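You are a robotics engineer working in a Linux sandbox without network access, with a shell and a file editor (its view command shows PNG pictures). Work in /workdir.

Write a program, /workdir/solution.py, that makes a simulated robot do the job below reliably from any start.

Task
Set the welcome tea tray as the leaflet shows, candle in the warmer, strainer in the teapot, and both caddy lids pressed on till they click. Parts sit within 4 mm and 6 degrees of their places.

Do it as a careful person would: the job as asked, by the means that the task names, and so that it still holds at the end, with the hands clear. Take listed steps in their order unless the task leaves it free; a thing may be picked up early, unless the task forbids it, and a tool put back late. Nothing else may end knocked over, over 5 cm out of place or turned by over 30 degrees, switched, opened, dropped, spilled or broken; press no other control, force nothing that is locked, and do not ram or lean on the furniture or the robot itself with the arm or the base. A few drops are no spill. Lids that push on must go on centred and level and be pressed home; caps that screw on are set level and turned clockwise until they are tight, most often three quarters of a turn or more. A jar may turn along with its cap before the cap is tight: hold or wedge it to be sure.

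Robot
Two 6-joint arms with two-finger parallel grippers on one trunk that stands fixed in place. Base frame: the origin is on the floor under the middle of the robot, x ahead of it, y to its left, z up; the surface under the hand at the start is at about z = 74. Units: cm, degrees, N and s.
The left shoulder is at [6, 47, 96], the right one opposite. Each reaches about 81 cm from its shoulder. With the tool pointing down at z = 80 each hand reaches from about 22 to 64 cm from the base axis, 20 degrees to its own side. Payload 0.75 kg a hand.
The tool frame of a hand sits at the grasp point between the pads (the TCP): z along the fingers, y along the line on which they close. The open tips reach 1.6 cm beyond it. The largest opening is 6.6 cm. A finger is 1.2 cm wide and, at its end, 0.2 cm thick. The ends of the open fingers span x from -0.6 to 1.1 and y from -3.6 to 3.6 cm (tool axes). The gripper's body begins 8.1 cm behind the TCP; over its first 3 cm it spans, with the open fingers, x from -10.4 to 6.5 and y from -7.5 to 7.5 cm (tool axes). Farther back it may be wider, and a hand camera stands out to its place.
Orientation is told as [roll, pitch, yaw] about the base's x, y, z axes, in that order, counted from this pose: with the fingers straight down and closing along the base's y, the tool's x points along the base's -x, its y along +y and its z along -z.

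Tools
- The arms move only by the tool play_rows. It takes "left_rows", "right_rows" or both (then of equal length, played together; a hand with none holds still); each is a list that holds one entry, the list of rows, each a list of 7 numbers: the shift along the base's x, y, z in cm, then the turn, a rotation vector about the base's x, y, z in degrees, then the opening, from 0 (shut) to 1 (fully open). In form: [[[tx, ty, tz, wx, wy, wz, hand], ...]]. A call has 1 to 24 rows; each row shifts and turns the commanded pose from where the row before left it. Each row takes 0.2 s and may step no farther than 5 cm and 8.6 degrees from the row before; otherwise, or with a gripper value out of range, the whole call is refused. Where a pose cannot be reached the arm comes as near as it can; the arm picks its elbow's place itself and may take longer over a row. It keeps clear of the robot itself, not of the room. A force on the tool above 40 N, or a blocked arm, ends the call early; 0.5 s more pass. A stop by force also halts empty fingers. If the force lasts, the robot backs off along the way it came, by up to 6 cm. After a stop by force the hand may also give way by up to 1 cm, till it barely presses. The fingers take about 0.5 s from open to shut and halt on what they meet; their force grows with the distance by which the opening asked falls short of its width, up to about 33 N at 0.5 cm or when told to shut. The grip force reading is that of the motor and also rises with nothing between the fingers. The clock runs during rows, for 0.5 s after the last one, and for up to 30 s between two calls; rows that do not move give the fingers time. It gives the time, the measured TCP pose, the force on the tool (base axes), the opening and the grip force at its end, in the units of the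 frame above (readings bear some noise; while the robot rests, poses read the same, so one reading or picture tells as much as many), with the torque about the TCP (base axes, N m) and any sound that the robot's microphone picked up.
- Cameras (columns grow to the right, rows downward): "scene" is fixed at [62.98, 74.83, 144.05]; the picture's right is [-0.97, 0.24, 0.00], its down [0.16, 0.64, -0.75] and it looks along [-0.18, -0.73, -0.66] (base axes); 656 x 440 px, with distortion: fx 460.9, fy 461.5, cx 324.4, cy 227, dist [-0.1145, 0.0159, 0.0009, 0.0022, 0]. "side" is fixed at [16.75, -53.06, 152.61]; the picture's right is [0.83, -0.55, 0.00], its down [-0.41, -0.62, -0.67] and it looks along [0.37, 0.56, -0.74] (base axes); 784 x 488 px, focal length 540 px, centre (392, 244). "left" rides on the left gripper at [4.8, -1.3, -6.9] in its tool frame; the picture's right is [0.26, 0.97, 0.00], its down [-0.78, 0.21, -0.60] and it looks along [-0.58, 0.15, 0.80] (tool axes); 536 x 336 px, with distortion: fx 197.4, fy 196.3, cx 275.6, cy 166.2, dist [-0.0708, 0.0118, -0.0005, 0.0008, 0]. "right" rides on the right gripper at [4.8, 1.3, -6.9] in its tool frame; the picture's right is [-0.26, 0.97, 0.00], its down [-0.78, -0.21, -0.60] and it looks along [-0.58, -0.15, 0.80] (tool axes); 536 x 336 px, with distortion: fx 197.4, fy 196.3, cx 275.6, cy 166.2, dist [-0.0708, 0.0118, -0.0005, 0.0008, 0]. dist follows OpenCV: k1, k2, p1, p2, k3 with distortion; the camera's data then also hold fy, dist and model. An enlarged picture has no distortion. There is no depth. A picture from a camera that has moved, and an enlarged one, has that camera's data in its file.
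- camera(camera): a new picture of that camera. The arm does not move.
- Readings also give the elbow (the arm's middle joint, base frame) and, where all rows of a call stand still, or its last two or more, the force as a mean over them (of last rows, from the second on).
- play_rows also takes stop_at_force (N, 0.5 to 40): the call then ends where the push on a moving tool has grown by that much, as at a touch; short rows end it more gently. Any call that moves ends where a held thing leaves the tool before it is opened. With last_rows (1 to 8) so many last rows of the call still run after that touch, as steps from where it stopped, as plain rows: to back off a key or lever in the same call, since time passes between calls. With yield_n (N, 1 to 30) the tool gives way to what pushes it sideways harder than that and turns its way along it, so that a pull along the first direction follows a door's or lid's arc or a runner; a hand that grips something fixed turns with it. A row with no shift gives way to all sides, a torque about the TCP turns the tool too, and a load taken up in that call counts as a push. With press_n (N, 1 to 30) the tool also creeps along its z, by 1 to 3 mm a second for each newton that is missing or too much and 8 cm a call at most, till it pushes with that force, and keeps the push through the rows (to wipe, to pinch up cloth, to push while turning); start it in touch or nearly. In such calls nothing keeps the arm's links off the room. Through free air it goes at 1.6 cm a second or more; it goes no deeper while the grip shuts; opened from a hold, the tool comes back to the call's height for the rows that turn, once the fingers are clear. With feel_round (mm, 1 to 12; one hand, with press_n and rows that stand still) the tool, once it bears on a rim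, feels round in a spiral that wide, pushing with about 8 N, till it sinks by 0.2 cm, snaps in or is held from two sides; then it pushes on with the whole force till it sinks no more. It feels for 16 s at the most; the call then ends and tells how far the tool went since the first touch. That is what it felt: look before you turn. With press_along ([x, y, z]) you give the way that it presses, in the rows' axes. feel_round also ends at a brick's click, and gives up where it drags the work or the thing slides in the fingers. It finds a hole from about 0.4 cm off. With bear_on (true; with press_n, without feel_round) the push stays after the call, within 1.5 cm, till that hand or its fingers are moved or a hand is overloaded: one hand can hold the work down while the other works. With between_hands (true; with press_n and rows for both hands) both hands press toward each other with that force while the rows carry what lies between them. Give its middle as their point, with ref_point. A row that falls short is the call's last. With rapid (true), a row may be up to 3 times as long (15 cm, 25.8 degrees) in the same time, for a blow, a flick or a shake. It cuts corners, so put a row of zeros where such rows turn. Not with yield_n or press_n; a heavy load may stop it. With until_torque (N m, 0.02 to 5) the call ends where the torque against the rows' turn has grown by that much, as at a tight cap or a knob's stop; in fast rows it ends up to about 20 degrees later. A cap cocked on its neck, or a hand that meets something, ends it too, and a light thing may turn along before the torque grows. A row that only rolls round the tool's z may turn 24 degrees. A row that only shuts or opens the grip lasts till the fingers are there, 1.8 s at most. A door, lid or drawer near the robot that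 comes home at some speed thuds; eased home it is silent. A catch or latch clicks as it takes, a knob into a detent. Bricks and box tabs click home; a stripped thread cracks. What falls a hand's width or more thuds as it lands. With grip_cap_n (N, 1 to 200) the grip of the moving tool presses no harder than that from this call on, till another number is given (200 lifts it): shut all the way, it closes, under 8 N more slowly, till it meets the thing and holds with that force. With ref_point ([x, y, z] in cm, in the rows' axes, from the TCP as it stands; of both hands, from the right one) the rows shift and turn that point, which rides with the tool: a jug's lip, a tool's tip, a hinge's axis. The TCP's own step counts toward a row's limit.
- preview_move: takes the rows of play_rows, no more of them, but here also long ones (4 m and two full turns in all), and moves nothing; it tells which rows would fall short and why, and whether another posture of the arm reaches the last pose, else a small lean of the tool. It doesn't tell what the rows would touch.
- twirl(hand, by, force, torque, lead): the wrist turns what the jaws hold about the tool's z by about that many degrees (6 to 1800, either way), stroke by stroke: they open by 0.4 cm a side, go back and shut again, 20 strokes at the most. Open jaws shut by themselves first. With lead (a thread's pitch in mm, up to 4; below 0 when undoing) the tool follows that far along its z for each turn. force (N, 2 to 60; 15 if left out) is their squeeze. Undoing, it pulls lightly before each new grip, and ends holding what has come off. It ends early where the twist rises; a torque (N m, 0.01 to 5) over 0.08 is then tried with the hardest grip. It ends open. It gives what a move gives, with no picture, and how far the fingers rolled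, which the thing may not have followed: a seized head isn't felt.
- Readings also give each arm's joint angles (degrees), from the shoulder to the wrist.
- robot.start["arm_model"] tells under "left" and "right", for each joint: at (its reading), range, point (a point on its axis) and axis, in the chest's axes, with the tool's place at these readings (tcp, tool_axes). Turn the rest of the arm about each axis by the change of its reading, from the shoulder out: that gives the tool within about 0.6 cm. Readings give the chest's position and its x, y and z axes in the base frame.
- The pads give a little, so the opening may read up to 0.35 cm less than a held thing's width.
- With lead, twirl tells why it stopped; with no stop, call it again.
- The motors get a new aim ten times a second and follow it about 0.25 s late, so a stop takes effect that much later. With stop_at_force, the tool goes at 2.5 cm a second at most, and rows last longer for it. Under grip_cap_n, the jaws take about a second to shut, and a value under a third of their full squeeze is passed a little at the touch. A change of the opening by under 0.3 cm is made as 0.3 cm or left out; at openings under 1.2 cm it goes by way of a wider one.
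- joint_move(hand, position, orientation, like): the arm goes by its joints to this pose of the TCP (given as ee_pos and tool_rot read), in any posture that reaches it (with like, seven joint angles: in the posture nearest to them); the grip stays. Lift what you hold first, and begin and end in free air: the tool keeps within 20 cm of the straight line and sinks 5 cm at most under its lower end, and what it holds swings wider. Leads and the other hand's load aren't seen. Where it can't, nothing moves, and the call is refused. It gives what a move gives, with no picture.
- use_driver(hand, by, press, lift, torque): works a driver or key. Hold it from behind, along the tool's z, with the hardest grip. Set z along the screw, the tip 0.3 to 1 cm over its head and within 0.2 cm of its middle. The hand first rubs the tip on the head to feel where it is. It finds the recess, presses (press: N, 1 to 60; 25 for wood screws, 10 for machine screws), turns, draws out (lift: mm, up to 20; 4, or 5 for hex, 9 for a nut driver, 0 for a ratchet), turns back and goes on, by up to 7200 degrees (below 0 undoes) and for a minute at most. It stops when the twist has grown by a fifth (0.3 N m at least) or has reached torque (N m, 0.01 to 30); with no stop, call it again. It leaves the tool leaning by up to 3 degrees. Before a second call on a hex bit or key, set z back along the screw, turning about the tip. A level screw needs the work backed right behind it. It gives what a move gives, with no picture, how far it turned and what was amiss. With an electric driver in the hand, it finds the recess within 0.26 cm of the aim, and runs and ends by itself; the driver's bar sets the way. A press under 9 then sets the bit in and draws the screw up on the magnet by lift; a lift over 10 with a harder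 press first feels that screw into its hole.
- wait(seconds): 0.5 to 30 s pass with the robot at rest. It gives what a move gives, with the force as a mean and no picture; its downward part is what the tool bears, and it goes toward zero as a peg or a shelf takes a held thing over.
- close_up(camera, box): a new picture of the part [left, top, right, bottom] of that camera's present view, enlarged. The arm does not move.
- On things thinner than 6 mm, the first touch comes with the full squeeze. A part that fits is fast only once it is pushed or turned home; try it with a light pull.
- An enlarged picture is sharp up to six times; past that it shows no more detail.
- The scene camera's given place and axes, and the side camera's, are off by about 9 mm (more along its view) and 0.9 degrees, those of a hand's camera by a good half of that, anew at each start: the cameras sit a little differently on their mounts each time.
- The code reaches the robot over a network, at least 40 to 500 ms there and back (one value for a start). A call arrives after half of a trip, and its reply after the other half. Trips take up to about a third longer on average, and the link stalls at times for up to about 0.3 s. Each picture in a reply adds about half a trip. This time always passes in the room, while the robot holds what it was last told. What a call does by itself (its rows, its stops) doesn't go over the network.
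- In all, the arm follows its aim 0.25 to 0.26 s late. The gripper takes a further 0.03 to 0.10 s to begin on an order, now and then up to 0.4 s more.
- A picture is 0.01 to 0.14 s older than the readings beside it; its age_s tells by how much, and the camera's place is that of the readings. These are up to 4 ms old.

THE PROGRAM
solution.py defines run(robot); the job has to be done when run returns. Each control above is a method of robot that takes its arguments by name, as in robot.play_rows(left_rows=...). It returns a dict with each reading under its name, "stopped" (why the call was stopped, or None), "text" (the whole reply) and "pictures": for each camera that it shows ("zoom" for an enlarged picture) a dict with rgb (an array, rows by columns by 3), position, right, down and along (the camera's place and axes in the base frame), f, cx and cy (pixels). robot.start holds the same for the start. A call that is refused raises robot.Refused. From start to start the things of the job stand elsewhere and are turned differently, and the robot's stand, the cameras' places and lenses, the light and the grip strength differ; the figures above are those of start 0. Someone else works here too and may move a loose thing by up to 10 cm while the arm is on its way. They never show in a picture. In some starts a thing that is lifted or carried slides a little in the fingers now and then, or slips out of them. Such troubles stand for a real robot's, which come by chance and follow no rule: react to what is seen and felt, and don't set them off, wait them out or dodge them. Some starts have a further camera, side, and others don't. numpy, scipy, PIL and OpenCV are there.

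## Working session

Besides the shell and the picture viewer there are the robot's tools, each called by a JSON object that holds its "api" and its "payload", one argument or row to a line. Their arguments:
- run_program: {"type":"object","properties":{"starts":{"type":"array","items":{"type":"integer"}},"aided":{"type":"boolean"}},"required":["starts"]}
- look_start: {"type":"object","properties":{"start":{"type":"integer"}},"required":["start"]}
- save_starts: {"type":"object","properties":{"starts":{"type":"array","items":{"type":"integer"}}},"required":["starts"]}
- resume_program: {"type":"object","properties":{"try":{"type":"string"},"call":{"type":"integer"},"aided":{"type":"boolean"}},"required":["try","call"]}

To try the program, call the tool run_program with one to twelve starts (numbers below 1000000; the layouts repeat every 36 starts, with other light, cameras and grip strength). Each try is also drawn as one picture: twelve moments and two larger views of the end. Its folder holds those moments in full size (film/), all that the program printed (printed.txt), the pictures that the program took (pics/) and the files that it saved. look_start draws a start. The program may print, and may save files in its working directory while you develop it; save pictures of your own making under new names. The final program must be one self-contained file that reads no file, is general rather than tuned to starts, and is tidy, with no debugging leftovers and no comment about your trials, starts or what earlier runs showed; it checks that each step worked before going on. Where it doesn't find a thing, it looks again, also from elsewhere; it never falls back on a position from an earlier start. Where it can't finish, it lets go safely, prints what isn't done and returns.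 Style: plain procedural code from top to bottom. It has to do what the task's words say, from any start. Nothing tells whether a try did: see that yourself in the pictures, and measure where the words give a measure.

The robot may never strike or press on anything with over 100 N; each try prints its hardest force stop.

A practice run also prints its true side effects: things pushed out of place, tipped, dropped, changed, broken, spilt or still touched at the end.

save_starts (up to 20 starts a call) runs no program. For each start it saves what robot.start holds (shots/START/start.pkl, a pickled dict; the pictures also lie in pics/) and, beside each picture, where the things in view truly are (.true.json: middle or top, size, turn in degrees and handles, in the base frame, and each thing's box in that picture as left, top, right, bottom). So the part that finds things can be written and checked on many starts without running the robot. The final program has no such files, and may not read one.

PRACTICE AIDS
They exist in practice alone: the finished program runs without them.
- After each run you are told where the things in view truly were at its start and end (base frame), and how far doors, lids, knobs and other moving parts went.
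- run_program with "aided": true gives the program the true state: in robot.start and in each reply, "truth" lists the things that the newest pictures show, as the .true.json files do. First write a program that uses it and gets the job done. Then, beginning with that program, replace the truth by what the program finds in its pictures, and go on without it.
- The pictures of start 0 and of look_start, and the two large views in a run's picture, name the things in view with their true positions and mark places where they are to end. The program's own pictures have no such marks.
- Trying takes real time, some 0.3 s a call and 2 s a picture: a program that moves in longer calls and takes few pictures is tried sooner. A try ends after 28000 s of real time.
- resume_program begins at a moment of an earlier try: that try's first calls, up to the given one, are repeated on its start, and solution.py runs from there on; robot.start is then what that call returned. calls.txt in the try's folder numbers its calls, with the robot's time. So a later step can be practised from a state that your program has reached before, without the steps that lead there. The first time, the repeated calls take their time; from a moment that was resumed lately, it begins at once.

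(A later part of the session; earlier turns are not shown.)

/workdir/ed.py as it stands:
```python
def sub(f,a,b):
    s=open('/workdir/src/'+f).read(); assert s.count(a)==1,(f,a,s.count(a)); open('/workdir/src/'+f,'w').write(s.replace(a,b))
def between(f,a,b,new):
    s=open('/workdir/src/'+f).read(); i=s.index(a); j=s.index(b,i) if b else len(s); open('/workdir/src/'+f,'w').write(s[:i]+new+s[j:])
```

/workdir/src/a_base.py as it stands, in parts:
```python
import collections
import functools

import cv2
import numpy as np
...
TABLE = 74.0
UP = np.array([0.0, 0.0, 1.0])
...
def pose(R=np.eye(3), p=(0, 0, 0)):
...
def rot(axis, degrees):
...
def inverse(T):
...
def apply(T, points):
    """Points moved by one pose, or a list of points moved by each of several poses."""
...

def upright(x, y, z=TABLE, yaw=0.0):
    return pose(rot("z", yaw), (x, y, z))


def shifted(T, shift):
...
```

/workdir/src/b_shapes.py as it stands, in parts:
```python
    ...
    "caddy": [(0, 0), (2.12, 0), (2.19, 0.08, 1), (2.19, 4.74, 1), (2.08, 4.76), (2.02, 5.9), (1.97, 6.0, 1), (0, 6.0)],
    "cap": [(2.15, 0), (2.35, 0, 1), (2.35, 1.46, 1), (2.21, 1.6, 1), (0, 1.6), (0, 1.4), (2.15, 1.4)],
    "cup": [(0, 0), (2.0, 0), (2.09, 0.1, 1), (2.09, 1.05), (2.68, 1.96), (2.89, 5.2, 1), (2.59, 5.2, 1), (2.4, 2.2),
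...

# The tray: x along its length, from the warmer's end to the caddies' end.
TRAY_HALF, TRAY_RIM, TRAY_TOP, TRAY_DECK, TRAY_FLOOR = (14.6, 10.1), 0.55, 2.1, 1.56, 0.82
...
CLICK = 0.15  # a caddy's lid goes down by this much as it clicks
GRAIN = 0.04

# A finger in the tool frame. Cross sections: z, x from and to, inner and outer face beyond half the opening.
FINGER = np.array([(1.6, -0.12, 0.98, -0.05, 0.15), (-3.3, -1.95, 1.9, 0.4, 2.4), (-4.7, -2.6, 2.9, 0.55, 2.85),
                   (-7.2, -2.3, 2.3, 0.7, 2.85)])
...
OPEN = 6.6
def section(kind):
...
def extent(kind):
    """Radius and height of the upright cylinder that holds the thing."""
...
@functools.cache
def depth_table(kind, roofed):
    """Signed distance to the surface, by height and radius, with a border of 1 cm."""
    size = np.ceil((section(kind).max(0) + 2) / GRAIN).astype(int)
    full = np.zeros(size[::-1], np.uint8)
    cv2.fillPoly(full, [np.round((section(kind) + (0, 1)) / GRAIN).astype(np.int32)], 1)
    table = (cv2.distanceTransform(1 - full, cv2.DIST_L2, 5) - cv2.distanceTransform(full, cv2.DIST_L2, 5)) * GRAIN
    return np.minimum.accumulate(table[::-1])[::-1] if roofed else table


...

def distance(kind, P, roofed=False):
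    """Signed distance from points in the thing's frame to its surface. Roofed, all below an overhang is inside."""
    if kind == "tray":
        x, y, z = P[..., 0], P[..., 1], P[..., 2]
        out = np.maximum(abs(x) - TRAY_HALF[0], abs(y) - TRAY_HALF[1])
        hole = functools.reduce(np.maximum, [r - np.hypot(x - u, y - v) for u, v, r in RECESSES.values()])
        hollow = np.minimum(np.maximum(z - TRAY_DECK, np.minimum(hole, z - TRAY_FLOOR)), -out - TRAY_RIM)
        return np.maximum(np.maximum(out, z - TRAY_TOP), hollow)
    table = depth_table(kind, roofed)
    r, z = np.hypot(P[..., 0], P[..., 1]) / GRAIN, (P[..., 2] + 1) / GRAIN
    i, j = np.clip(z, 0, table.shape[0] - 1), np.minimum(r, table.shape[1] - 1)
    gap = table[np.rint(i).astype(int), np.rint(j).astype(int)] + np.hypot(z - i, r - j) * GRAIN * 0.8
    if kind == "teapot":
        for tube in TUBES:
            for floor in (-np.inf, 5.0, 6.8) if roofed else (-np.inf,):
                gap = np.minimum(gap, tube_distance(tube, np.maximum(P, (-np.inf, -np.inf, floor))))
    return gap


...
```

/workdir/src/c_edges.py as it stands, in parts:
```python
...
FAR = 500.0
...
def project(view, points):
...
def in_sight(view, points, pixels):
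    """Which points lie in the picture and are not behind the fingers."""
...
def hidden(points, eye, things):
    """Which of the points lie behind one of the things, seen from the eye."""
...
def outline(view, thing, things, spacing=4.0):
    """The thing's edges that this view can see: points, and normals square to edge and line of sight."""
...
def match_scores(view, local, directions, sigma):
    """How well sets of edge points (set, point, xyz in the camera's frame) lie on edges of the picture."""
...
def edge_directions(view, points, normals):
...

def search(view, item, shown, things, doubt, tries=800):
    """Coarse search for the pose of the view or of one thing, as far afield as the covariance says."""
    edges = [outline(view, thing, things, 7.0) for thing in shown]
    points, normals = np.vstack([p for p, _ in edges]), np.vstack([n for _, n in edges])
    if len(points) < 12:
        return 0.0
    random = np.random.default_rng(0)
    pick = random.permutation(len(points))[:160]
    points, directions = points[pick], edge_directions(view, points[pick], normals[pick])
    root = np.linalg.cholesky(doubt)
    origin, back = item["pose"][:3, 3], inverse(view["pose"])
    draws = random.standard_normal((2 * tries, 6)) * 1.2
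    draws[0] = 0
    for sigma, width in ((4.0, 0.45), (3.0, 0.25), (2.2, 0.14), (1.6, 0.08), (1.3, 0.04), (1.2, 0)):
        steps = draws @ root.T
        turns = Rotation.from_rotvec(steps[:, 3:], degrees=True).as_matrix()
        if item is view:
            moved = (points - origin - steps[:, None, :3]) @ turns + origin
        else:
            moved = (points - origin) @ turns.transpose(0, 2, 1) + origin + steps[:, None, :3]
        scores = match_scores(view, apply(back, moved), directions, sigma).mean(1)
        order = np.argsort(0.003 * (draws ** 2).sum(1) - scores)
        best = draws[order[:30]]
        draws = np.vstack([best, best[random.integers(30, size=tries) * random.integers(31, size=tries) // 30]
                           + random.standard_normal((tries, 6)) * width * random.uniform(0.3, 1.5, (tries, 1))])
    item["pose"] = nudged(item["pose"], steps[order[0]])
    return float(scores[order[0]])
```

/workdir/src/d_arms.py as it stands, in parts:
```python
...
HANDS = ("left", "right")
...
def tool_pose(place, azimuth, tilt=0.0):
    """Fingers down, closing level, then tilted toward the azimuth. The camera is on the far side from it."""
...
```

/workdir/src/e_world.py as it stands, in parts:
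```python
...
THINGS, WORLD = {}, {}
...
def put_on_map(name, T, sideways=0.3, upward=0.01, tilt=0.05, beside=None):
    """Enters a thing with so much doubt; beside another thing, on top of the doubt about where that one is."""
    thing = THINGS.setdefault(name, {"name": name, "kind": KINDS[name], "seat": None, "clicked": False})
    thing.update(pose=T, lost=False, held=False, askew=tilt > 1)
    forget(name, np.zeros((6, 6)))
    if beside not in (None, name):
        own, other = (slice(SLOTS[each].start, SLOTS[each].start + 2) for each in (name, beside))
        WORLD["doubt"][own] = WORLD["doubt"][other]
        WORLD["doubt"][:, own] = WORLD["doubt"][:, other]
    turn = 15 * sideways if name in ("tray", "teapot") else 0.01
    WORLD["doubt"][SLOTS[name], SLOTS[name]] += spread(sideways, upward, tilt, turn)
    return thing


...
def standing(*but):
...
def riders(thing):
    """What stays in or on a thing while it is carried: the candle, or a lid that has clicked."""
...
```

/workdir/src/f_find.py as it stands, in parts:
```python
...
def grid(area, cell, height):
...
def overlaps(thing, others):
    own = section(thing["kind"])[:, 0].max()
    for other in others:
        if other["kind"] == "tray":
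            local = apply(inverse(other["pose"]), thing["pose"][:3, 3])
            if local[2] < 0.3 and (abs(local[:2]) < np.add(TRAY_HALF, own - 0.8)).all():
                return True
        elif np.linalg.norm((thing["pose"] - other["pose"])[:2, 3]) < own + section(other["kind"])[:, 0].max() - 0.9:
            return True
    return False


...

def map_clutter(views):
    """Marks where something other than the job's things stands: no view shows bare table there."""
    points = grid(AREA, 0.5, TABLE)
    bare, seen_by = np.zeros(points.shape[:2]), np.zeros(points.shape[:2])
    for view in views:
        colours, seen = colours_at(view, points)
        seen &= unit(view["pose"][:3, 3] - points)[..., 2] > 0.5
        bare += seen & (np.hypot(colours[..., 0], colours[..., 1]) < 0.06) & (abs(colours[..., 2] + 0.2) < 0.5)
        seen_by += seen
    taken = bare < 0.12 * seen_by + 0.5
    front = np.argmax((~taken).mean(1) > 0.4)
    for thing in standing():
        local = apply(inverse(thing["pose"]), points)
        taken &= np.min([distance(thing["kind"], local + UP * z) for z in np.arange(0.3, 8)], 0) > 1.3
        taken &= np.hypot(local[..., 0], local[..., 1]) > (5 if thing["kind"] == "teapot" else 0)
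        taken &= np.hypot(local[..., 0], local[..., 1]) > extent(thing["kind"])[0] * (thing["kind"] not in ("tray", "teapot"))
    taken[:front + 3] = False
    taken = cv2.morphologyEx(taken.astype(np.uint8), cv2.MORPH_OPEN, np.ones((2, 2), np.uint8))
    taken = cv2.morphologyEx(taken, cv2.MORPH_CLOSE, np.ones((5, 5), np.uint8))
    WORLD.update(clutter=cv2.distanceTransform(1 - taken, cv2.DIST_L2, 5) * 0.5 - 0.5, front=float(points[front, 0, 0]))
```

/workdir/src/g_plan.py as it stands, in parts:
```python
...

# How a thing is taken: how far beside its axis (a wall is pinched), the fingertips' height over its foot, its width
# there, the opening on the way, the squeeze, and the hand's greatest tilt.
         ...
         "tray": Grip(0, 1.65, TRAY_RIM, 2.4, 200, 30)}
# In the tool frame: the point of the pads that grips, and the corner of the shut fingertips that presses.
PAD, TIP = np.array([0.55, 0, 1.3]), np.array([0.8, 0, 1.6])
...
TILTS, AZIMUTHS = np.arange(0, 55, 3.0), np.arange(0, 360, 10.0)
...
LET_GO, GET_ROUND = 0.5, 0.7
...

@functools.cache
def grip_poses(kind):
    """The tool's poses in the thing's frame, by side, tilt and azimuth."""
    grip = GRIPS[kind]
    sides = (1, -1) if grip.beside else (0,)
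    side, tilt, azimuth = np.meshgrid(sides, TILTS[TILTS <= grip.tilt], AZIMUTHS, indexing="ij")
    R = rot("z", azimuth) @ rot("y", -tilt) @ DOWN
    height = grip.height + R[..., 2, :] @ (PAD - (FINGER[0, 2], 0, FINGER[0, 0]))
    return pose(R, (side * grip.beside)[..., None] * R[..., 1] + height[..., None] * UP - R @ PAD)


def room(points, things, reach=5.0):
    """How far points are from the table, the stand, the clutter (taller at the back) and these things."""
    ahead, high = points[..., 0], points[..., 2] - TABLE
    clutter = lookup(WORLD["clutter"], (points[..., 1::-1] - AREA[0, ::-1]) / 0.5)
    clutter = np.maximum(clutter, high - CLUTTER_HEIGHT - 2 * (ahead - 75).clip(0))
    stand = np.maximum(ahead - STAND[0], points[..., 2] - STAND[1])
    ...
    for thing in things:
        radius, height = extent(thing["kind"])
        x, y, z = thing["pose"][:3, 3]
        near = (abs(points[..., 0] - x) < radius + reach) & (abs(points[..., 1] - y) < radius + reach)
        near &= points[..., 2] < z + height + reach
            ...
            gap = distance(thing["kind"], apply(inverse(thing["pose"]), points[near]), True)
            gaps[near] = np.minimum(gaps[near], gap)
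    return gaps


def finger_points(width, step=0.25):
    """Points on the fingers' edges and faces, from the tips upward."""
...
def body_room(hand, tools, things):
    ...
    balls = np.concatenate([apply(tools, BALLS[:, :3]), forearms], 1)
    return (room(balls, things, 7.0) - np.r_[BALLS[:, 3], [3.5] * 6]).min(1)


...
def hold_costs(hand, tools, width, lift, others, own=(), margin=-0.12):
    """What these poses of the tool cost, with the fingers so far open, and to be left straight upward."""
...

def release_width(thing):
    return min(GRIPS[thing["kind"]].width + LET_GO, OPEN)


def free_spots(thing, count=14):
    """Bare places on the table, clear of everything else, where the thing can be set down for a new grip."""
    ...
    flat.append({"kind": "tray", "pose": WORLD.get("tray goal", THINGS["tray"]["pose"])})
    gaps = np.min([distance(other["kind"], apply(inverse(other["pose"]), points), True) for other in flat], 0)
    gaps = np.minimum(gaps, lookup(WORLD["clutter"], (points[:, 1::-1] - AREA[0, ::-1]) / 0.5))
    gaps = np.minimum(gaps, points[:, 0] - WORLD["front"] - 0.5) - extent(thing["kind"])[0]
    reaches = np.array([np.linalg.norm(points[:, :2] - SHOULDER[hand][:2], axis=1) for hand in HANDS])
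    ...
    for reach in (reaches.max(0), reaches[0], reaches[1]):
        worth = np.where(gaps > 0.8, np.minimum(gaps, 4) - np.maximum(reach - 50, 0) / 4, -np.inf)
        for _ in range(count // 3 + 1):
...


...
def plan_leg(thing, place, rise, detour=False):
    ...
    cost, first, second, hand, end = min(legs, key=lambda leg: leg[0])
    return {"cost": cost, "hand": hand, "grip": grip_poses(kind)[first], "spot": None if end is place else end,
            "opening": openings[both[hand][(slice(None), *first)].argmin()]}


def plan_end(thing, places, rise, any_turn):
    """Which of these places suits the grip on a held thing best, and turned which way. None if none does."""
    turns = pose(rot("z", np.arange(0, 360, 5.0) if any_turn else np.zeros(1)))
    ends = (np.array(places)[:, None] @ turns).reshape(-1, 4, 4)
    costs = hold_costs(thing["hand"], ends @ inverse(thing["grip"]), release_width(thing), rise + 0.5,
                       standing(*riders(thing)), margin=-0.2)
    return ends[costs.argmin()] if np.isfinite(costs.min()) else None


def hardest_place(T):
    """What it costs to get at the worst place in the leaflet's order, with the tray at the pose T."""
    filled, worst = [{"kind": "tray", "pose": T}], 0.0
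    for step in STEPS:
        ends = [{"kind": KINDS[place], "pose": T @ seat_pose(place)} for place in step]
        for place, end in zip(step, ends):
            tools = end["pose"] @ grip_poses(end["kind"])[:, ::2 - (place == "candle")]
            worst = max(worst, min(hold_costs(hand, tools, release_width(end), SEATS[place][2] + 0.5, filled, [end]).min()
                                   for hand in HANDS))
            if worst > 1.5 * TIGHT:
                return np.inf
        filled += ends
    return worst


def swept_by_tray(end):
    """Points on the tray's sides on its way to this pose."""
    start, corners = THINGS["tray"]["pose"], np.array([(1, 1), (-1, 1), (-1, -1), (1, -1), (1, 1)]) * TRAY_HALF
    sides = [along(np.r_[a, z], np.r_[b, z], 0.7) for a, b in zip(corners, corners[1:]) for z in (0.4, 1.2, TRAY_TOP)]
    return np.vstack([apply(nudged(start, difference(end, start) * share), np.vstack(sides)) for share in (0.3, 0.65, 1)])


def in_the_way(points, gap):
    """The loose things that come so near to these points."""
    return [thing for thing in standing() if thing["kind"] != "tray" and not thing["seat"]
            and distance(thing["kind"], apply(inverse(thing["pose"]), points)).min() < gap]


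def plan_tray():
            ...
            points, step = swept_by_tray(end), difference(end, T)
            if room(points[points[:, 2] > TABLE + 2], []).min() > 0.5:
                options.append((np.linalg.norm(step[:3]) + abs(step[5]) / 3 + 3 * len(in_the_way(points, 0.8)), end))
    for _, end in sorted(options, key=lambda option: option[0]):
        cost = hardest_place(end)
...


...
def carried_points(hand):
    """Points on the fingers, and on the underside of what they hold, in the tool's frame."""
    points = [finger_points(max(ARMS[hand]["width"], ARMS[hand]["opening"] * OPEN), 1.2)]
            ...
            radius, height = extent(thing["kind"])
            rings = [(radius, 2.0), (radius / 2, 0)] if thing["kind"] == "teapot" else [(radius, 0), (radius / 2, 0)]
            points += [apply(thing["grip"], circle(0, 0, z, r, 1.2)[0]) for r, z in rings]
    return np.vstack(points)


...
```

View /workdir/pics/m.png

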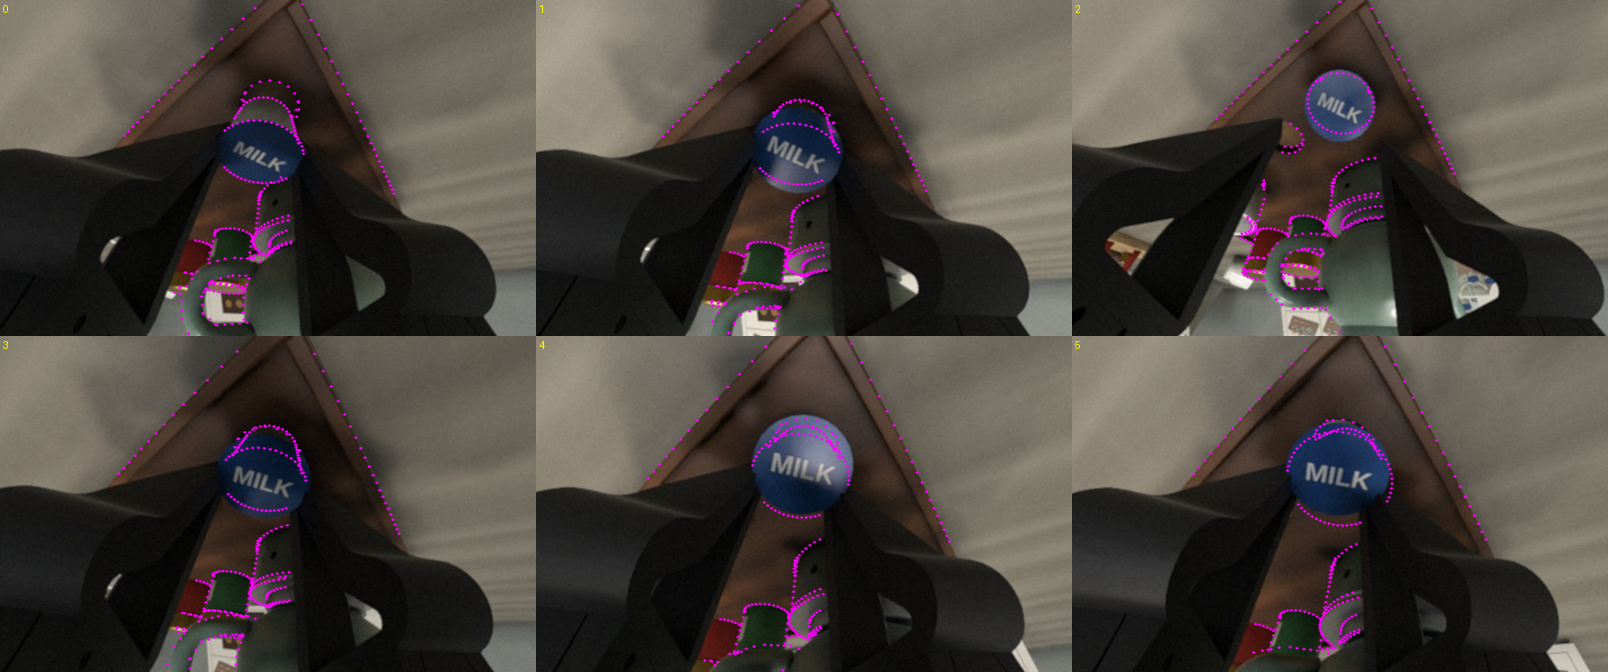

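```bash
cd /workdir && rm -rf old/src_015 && cp -r src old/src_015 && python3 - <<'E'
from ed import *
sub('a_base.py','''def upright(x, y''','''def fallen(T):
    return lean(T) > 50


def upright(x, y''')
sub('b_shapes.py','''    "cap": [(2.15, 0), (2.35, 0, 1), (2.35, 1.46, 1), (2.21, 1.6, 1), (0, 1.6), (0, 1.4), (2.15, 1.4)],''','''    "cap": [(2.15, 0, 1), (2.35, 0, 1), (2.35, 1.46, 1), (2.21, 1.6, 1), (0, 1.6), (0, 1.4), (2.15, 1.4, 1)],''')
sub('b_shapes.py','''# The tray: x along''','''# How a thing may come to rest after a fall: the leans of its axis, on its side and on its head.
LEANS = {"cup": (86, 180), "strainer": (81, 180), "caddy": (90,), "milk": (79, 180), "candle": (90,), "cap": (90, 180),
         "lid": (136,)}

# The tray: x along''')
sub('b_shapes.py','''GRAIN = 0.04
''','''GRAIN = 0.04
# What counts as inside a thing: itself, also all below its overhangs, also its hollow.
BARE, ROOFED, SOLID = range(3)
''')
sub('b_shapes.py','''@functools.cache
def depth_table(kind, roofed):''','''def middle_of(thing):
    return apply(thing["pose"], UP * extent(thing["kind"])[1] / 2)


def span_of(thing):
    """How far the thing reaches from its middle: sideways, and upward."""
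    radius, height = extent(thing["kind"])
    return (np.hypot(radius, height / 2),) * 2 if fallen(thing["pose"]) else (radius + 0.5, height / 2)


def resting(kind, place, lean, yaw):
    """The pose of a thing that leans toward the yaw and rests on a level, with its middle over the place."""
    R = rot("z", yaw) @ rot("y", lean)
    depth = (section(kind) @ (np.sin(np.radians(lean)), -np.cos(np.radians(lean)))).max()
    return pose(R, place + depth * UP - R[..., 2] * (1, 1, 0) * extent(kind)[1] / 2)


@functools.cache
def depth_table(kind, fill):''')
sub('b_shapes.py','''    return np.minimum.accumulate(table[::-1])[::-1] if roofed else table
''','''    for axis in range(fill):
        table = np.flip(np.minimum.accumulate(np.flip(table, axis), axis), axis)
    return table
''')
sub('b_shapes.py','''def distance(kind, P, roofed=False):
    """Signed distance from points in the thing's frame to its surface. Roofed, all below an overhang is inside."""''','''def distance(kind, P, fill=BARE):
    """Signed distance from points in the thing's frame to its surface."""''')
sub('b_shapes.py','depth_table(kind, roofed)\n    r, z','depth_table(kind, fill)\n    r, z')
sub('b_shapes.py','''(-np.inf, 5.0, 6.8) if roofed else (-np.inf,)''','''(-np.inf,) if fill == BARE else (-np.inf, 5.0, 6.8)''')

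sub('e_world.py','''    turn = 15 * sideways if name in ("tray", "teapot") else 0.01
''','''    turn = 15 * sideways if name in ("tray", "teapot") or fallen(T) else 0.01
''')

# planning
between('g_plan.py','# How a thing is taken:','# In the tool frame: the point','''# How a thing is taken: how far beside its axis (a wall is pinched), how far below its top the fingertips go, its
# width there, the opening on the way, the squeeze, and the hand's greatest tilt.
Grip = collections.namedtuple("Grip", "beside depth width opening squeeze tilt")
GRIPS = {"warmer": Grip(4.4, 1.6, 0.37, 2.6, 200, 36), "candle": Grip(0, 0.65, 3.78, 5.2, 15, 42),
         "ring": Grip(3.22, 0.7, 0.25, 2.2, 200, 36), "teapot": Grip(0, 0.55, 6.0, 6.6, 200, 42),
         "strainer": Grip(0, 0.57, 4.92, 6.2, 20, 48), "lid": Grip(0, 1.2, 1.6, 3.4, 25, 48),
         "caddy": Grip(0, 2.6, 4.38, 6.0, 20, 54), "cap": Grip(0, 1.15, 4.7, 6.2, 15, 54),
         "cup": Grip(0, 1.5, 5.75, 6.6, 20, 54), "milk": Grip(0, 1.1, 3.6, 5.0, 7, 54),
         "tray": Grip(0, 0.45, TRAY_RIM, 2.4, 200, 30)}
# Where a round thing can be held across its axis, whichever way that points: height over the foot, and width.
WAISTS = {"cup": [(2.8, 5.5), (4.1, 5.65)], "strainer": [(1.3, 4.7), (2.2, 4.7), (4.75, 4.92)],
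          "caddy": [(1.5, 4.38), (3.0, 4.38), (4.2, 4.38)], "milk": [(1.4, 3.4)], "candle": [(0.9, 3.78)],
          "cap": [(0.8, 4.7)], "lid": [(0.85, 5.4)]}
# How far the pads may go past the axis in such a hold, and what that costs.
OVERREACH = {0.5: 0.0, 0.0: 1.0, -0.7: 10.0, -1.3: 18.0}
''')
sub('g_plan.py','''    height = grip.height + R[..., 2, :]''','''    height = extent(kind)[1] - grip.depth + R[..., 2, :]''')
between('g_plan.py','def room(','    """How far points','def room(points, things, reach=5.0, fill=ROOFED):\n')
between('g_plan.py','''        radius, height = extent(thing["kind"])
        x, y, z = thing["pose"][:3, 3]''','''            gaps[near] = np''','''        (x, y, z), (radius, height) = middle_of(thing), span_of(thing)
        near = (abs(points[..., 0] - x) < radius + reach) & (abs(points[..., 1] - y) < radius + reach)
        near &= points[..., 2] < z + height + reach
        if near.any():
            gap = distance(thing["kind"], apply(inverse(thing["pose"]), points[near]), fill)
''')
sub('g_plan.py','room(balls, things, 7.0)','room(balls, things, 7.0, SOLID)')
sub('g_plan.py','''def release_width(thing):
    return min(GRIPS[thing["kind"]].width + LET_GO, OPEN)
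''','''def release_width(thing):
    return min((thing["rule"] if thing.get("held") else GRIPS[thing["kind"]]).width + LET_GO, OPEN)
''')
sub('g_plan.py','''points), True) for other in flat], 0)''','''points), SOLID) for other in flat], 0)''')
sub('g_plan.py','''- 0.5) - extent(thing["kind"])[0]''','''- 0.5) - span_of(thing)[0]''')
sub('g_plan.py','''np.where(gaps > 0.8, np.minimum(gaps, 4)''','''np.where(gaps > 0.3, np.minimum(gaps, 3.5)''')
between('g_plan.py','''    return {"cost": cost, "hand": hand, "grip": grip_poses(kind)[first]''','def hardest_place','''    return {"cost": cost, "hand": hand, "grip": grip_poses(kind)[first], "spot": None if end is place else end,
            "rule": grip._replace(opening=openings[both[hand][(slice(None), *first)].argmin()]), "from above": True}


@functools.cache
def holds_across(kind):
    """Every hold across a round thing's axis: the tool's poses by hold and azimuth, the widths, and the costs."""
    holds = []
    for (height, width), pitch, beyond in itertools.product(WAISTS[kind], range(-180, 180, 6), OVERREACH):
        T = tool_pose(height * UP, 0, pitch) @ pose(p=(0, 0, beyond) - PAD)
        if distance(kind, apply(T, finger_points(width + 0.3))).min() > -0.05:
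            holds.append((pose(rot("z", AZIMUTHS)) @ T, width, OVERREACH[beyond]))
    return [np.array(column) for column in zip(*holds)]


def costs_across(hand, thing, tools, opening):
    """What these poses of the tool cost in a hold across the thing's axis."""
    tilts = np.degrees(np.arccos(np.clip(-tools[..., 2, 2], -1, 1)))
    costs = (tilts / 45) ** 2 + (tools[..., 2, 1] / 0.3) ** 2 + np.where(tilts < 64, 0, np.inf)
    able = np.isfinite(costs)
    costs[able] += hold_costs(hand, tools[able], opening, 2.0, standing(thing))
    return costs


def plan_turn(thing):
    """The next leg for a thing that has fallen over or is hard to reach: to a free spot, upright or on its side."""
    kind, (grips, widths, extra) = thing["kind"], holds_across(thing["kind"])
    rule = GRIPS[kind]._replace(depth=2.5, opening=min(2 * extent(kind)[0] + 1.3, OPEN))
    tools = thing["pose"] @ grips
    before = {hand: 0.7 * costs_across(hand, thing, tools, rule.opening) + extra[:, None]
              + 0.3 * costs_across(hand, thing, tools @ pose(p=(0, 0, -4)), rule.opening) for hand in HANDS}
    best = {"cost": np.inf}
    for spot in free_spots(thing, 3):
        # The teapot's lid cannot be turned all the way: it drops upright from a slant.
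        ends = np.array([resting(kind, spot[:3, 3], lean, np.arange(0, 360, 20.0))
                         for lean in (35 if kind == "lid" else 0, LEANS[kind][0])])
        tools = ends[:, :, None, None] @ grips[:, ::len(AZIMUTHS) // 2]
        after = {hand: costs_across(hand, thing, tools, rule.opening).min(3) for hand in HANDS}
        rest = np.min([(after[hand][1] + after[hand][0].min(0) + extra).min(1) for hand in HANDS], 0) + 5
        for hand in HANDS:
            costs = before[hand].min(1) + after[hand] + np.array([np.zeros_like(rest), rest])[..., None]
            stage, yaw, hold = np.unravel_index(costs.argmin(), costs.shape)
            if costs.min() < best["cost"]:
                best = {"cost": costs.min(), "hand": hand, "grip": grips[hold, before[hand][hold].argmin()],
                        "spot": ends[stage, yaw], "rule": rule._replace(width=widths[hold]), "from above": False}
    return best


def plan_end(thing, places, rise, any_turn):
    """Which of these places suits the grip on a held thing best, and turned which way. None if none does."""
    turns = pose(rot("z", np.arange(0, 360, 5.0) if any_turn else np.zeros(1)))
    ends = (np.reshape(places, (-1, 1, 4, 4)) @ turns).reshape(-1, 4, 4)
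    tools = ends @ inverse(thing["grip"])
    level = abs(tools[:, 2, 1]) < abs(tools[:, 2, 1]).min(initial=1) + 0.06
    costs = hold_costs(thing["hand"], tools[level], release_width(thing), rise + 0.5, standing(*riders(thing)),
                       margin=-0.2)
    return ends[level][costs.argmin()] if np.isfinite(costs).any() else None


''')
sub('a_base.py','import functools\n','import functools\nimport itertools\n')
sub('g_plan.py','''            if room(points[points[:, 2] > TABLE + 2], []).min() > 0.5:
                options.append((np.linalg.norm(step[:3]) + abs(step[5]) / 3 + 3 * len(in_the_way(points, 0.8)), end))
''','''            effort, hindering = np.linalg.norm(step[:3]) + abs(step[5]) / 3, in_the_way(points, 0.8)
            free = room(points[points[:, 2] > TABLE + 2], []).min() > 0.5
            if effort > 1 and free and not any(thing.get("stuck") for thing in hindering):
                options.append((effort + 3 * len(hindering), end))
''')
sub('g_plan.py','''            rings = [(radius, 2.0), (radius / 2, 0)] if thing["kind"] == "teapot" else [(radius, 0), (radius / 2, 0)]
''','''            rings = [(radius / 2, 0), (radius, 2.0 if thing["kind"] == "teapot" else 0), (radius, height)]
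''')
sub('g_plan.py','and on the underside of what they hold','and round what they hold')

# finding
sub('f_find.py','''            local = apply(inverse(other["pose"]), thing["pose"][:3, 3])
''','''            local = apply(inverse(other["pose"]), thing["pose"][:3, 3])
''')
sub('f_find.py','''np.linalg.norm((thing["pose"] - other["pose"])[:2, 3]) < own''','''np.hypot(*(middle_of(thing) - middle_of(other))[:2]) < own''')
sub('f_find.py','''def map_clutter(views):''','''def spot_fallen(views, thing, area, cell=7.0):
    """Poses, best first, at which the views show the outline of this thing on its side or on its head."""
    kind, others = thing["kind"], [other for other in standing(thing) if not other["lost"]]
    tray, shifts = THINGS["tray"]["pose"], grid(np.array([(-1, -1), (1, 1)]) * cell / 2, 0.5, 0).reshape(-1, 3)
    found = []
    for floor in (TABLE, TABLE + TRAY_DECK):
        for place in grid(area + cell / 2, cell, floor).reshape(-1, 3):
            on_tray = (abs(apply(inverse(tray), place + shifts)[:, :2]) < TRAY_HALF).all(1)
            free = shifts[(room(place + shifts + 2 * UP, others, 2.0, SOLID) > 1.0) & (on_tray == (floor > TABLE))]
            points = place + free[::4] + 2 * UP
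            sights = [(in_sight(view, points, project(view, points)) & ~hidden(points, view["pose"][:3, 3], others)).sum()
                      / np.linalg.norm(view["pose"][:3, 3] - place) for view in views if len(points)]
            seen = [views[k] for k in np.argsort(sights)[-3:] if sights[k] > 0]
            for lean in LEANS[kind] if seen else ():
                for yaw in range(0, 360, 15) if lean < 180 else (0,):
                    guess = {"kind": kind, "pose": resting(kind, place, lean, yaw)}
                    scores = sum(outline_scores(view, guess, free) - 0.3 for view in seen) / (len(seen) + 0.5)
                    found.append((scores.max(), dict(guess, pose=shifted(guess["pose"], free[scores.argmax()]))))
    chosen = []
    for _, guess in sorted(found, key=lambda pair: -pair[0])[:60]:
        if all(np.linalg.norm((guess["pose"] - other["pose"])[:3, 2:] * (3, 1)) > 2 for other in chosen):
            chosen.append(guess)
    return chosen[:6]


def map_clutter(views):''')
sub('c_edges.py','''def search(view, item''','''def outline_scores(view, thing, shifts):
    """How well the thing's outline lies on edges of the picture after each of these shifts."""
    points, normals = outline(dict(view, fingers=np.full((2, 2), FAR, np.float32)), thing, [], 6.0)
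    if len(points) < 10:
        return np.full(len(shifts), 0.3)
    local = apply(inverse(view["pose"]), points + shifts[:, None])
    return match_scores(view, local, edge_directions(view, points, normals), 2.5).mean(1)


def search(view, item''')
E
grep -n "\.height\|clearance(" src/*.py *.py | grep -v "^solution\|^mont\|^exp\|^an"
```

```text
src/j_hands.py:5:def clearance(thing):
src/j_hands.py:7:    return extent(thing["kind"])[1] - GRIPS[thing["kind"]].height
src/j_hands.py:14:    travel(robot, hand, raised(levelled(thing["pose"]) @ grip, clearance(thing) + 2.5))
src/j_hands.py:17:    steer(robot, hand, raised(thing["pose"] @ grip, clearance(thing) + 0.5), PAD, 0.7 * aside, 0.35, 3)
src/j_hands.py:127:    move(robot, hand, straight_way(hand, true_tool(hand), raised(tool, clearance(thing) + 2.5)), 0.5)
```

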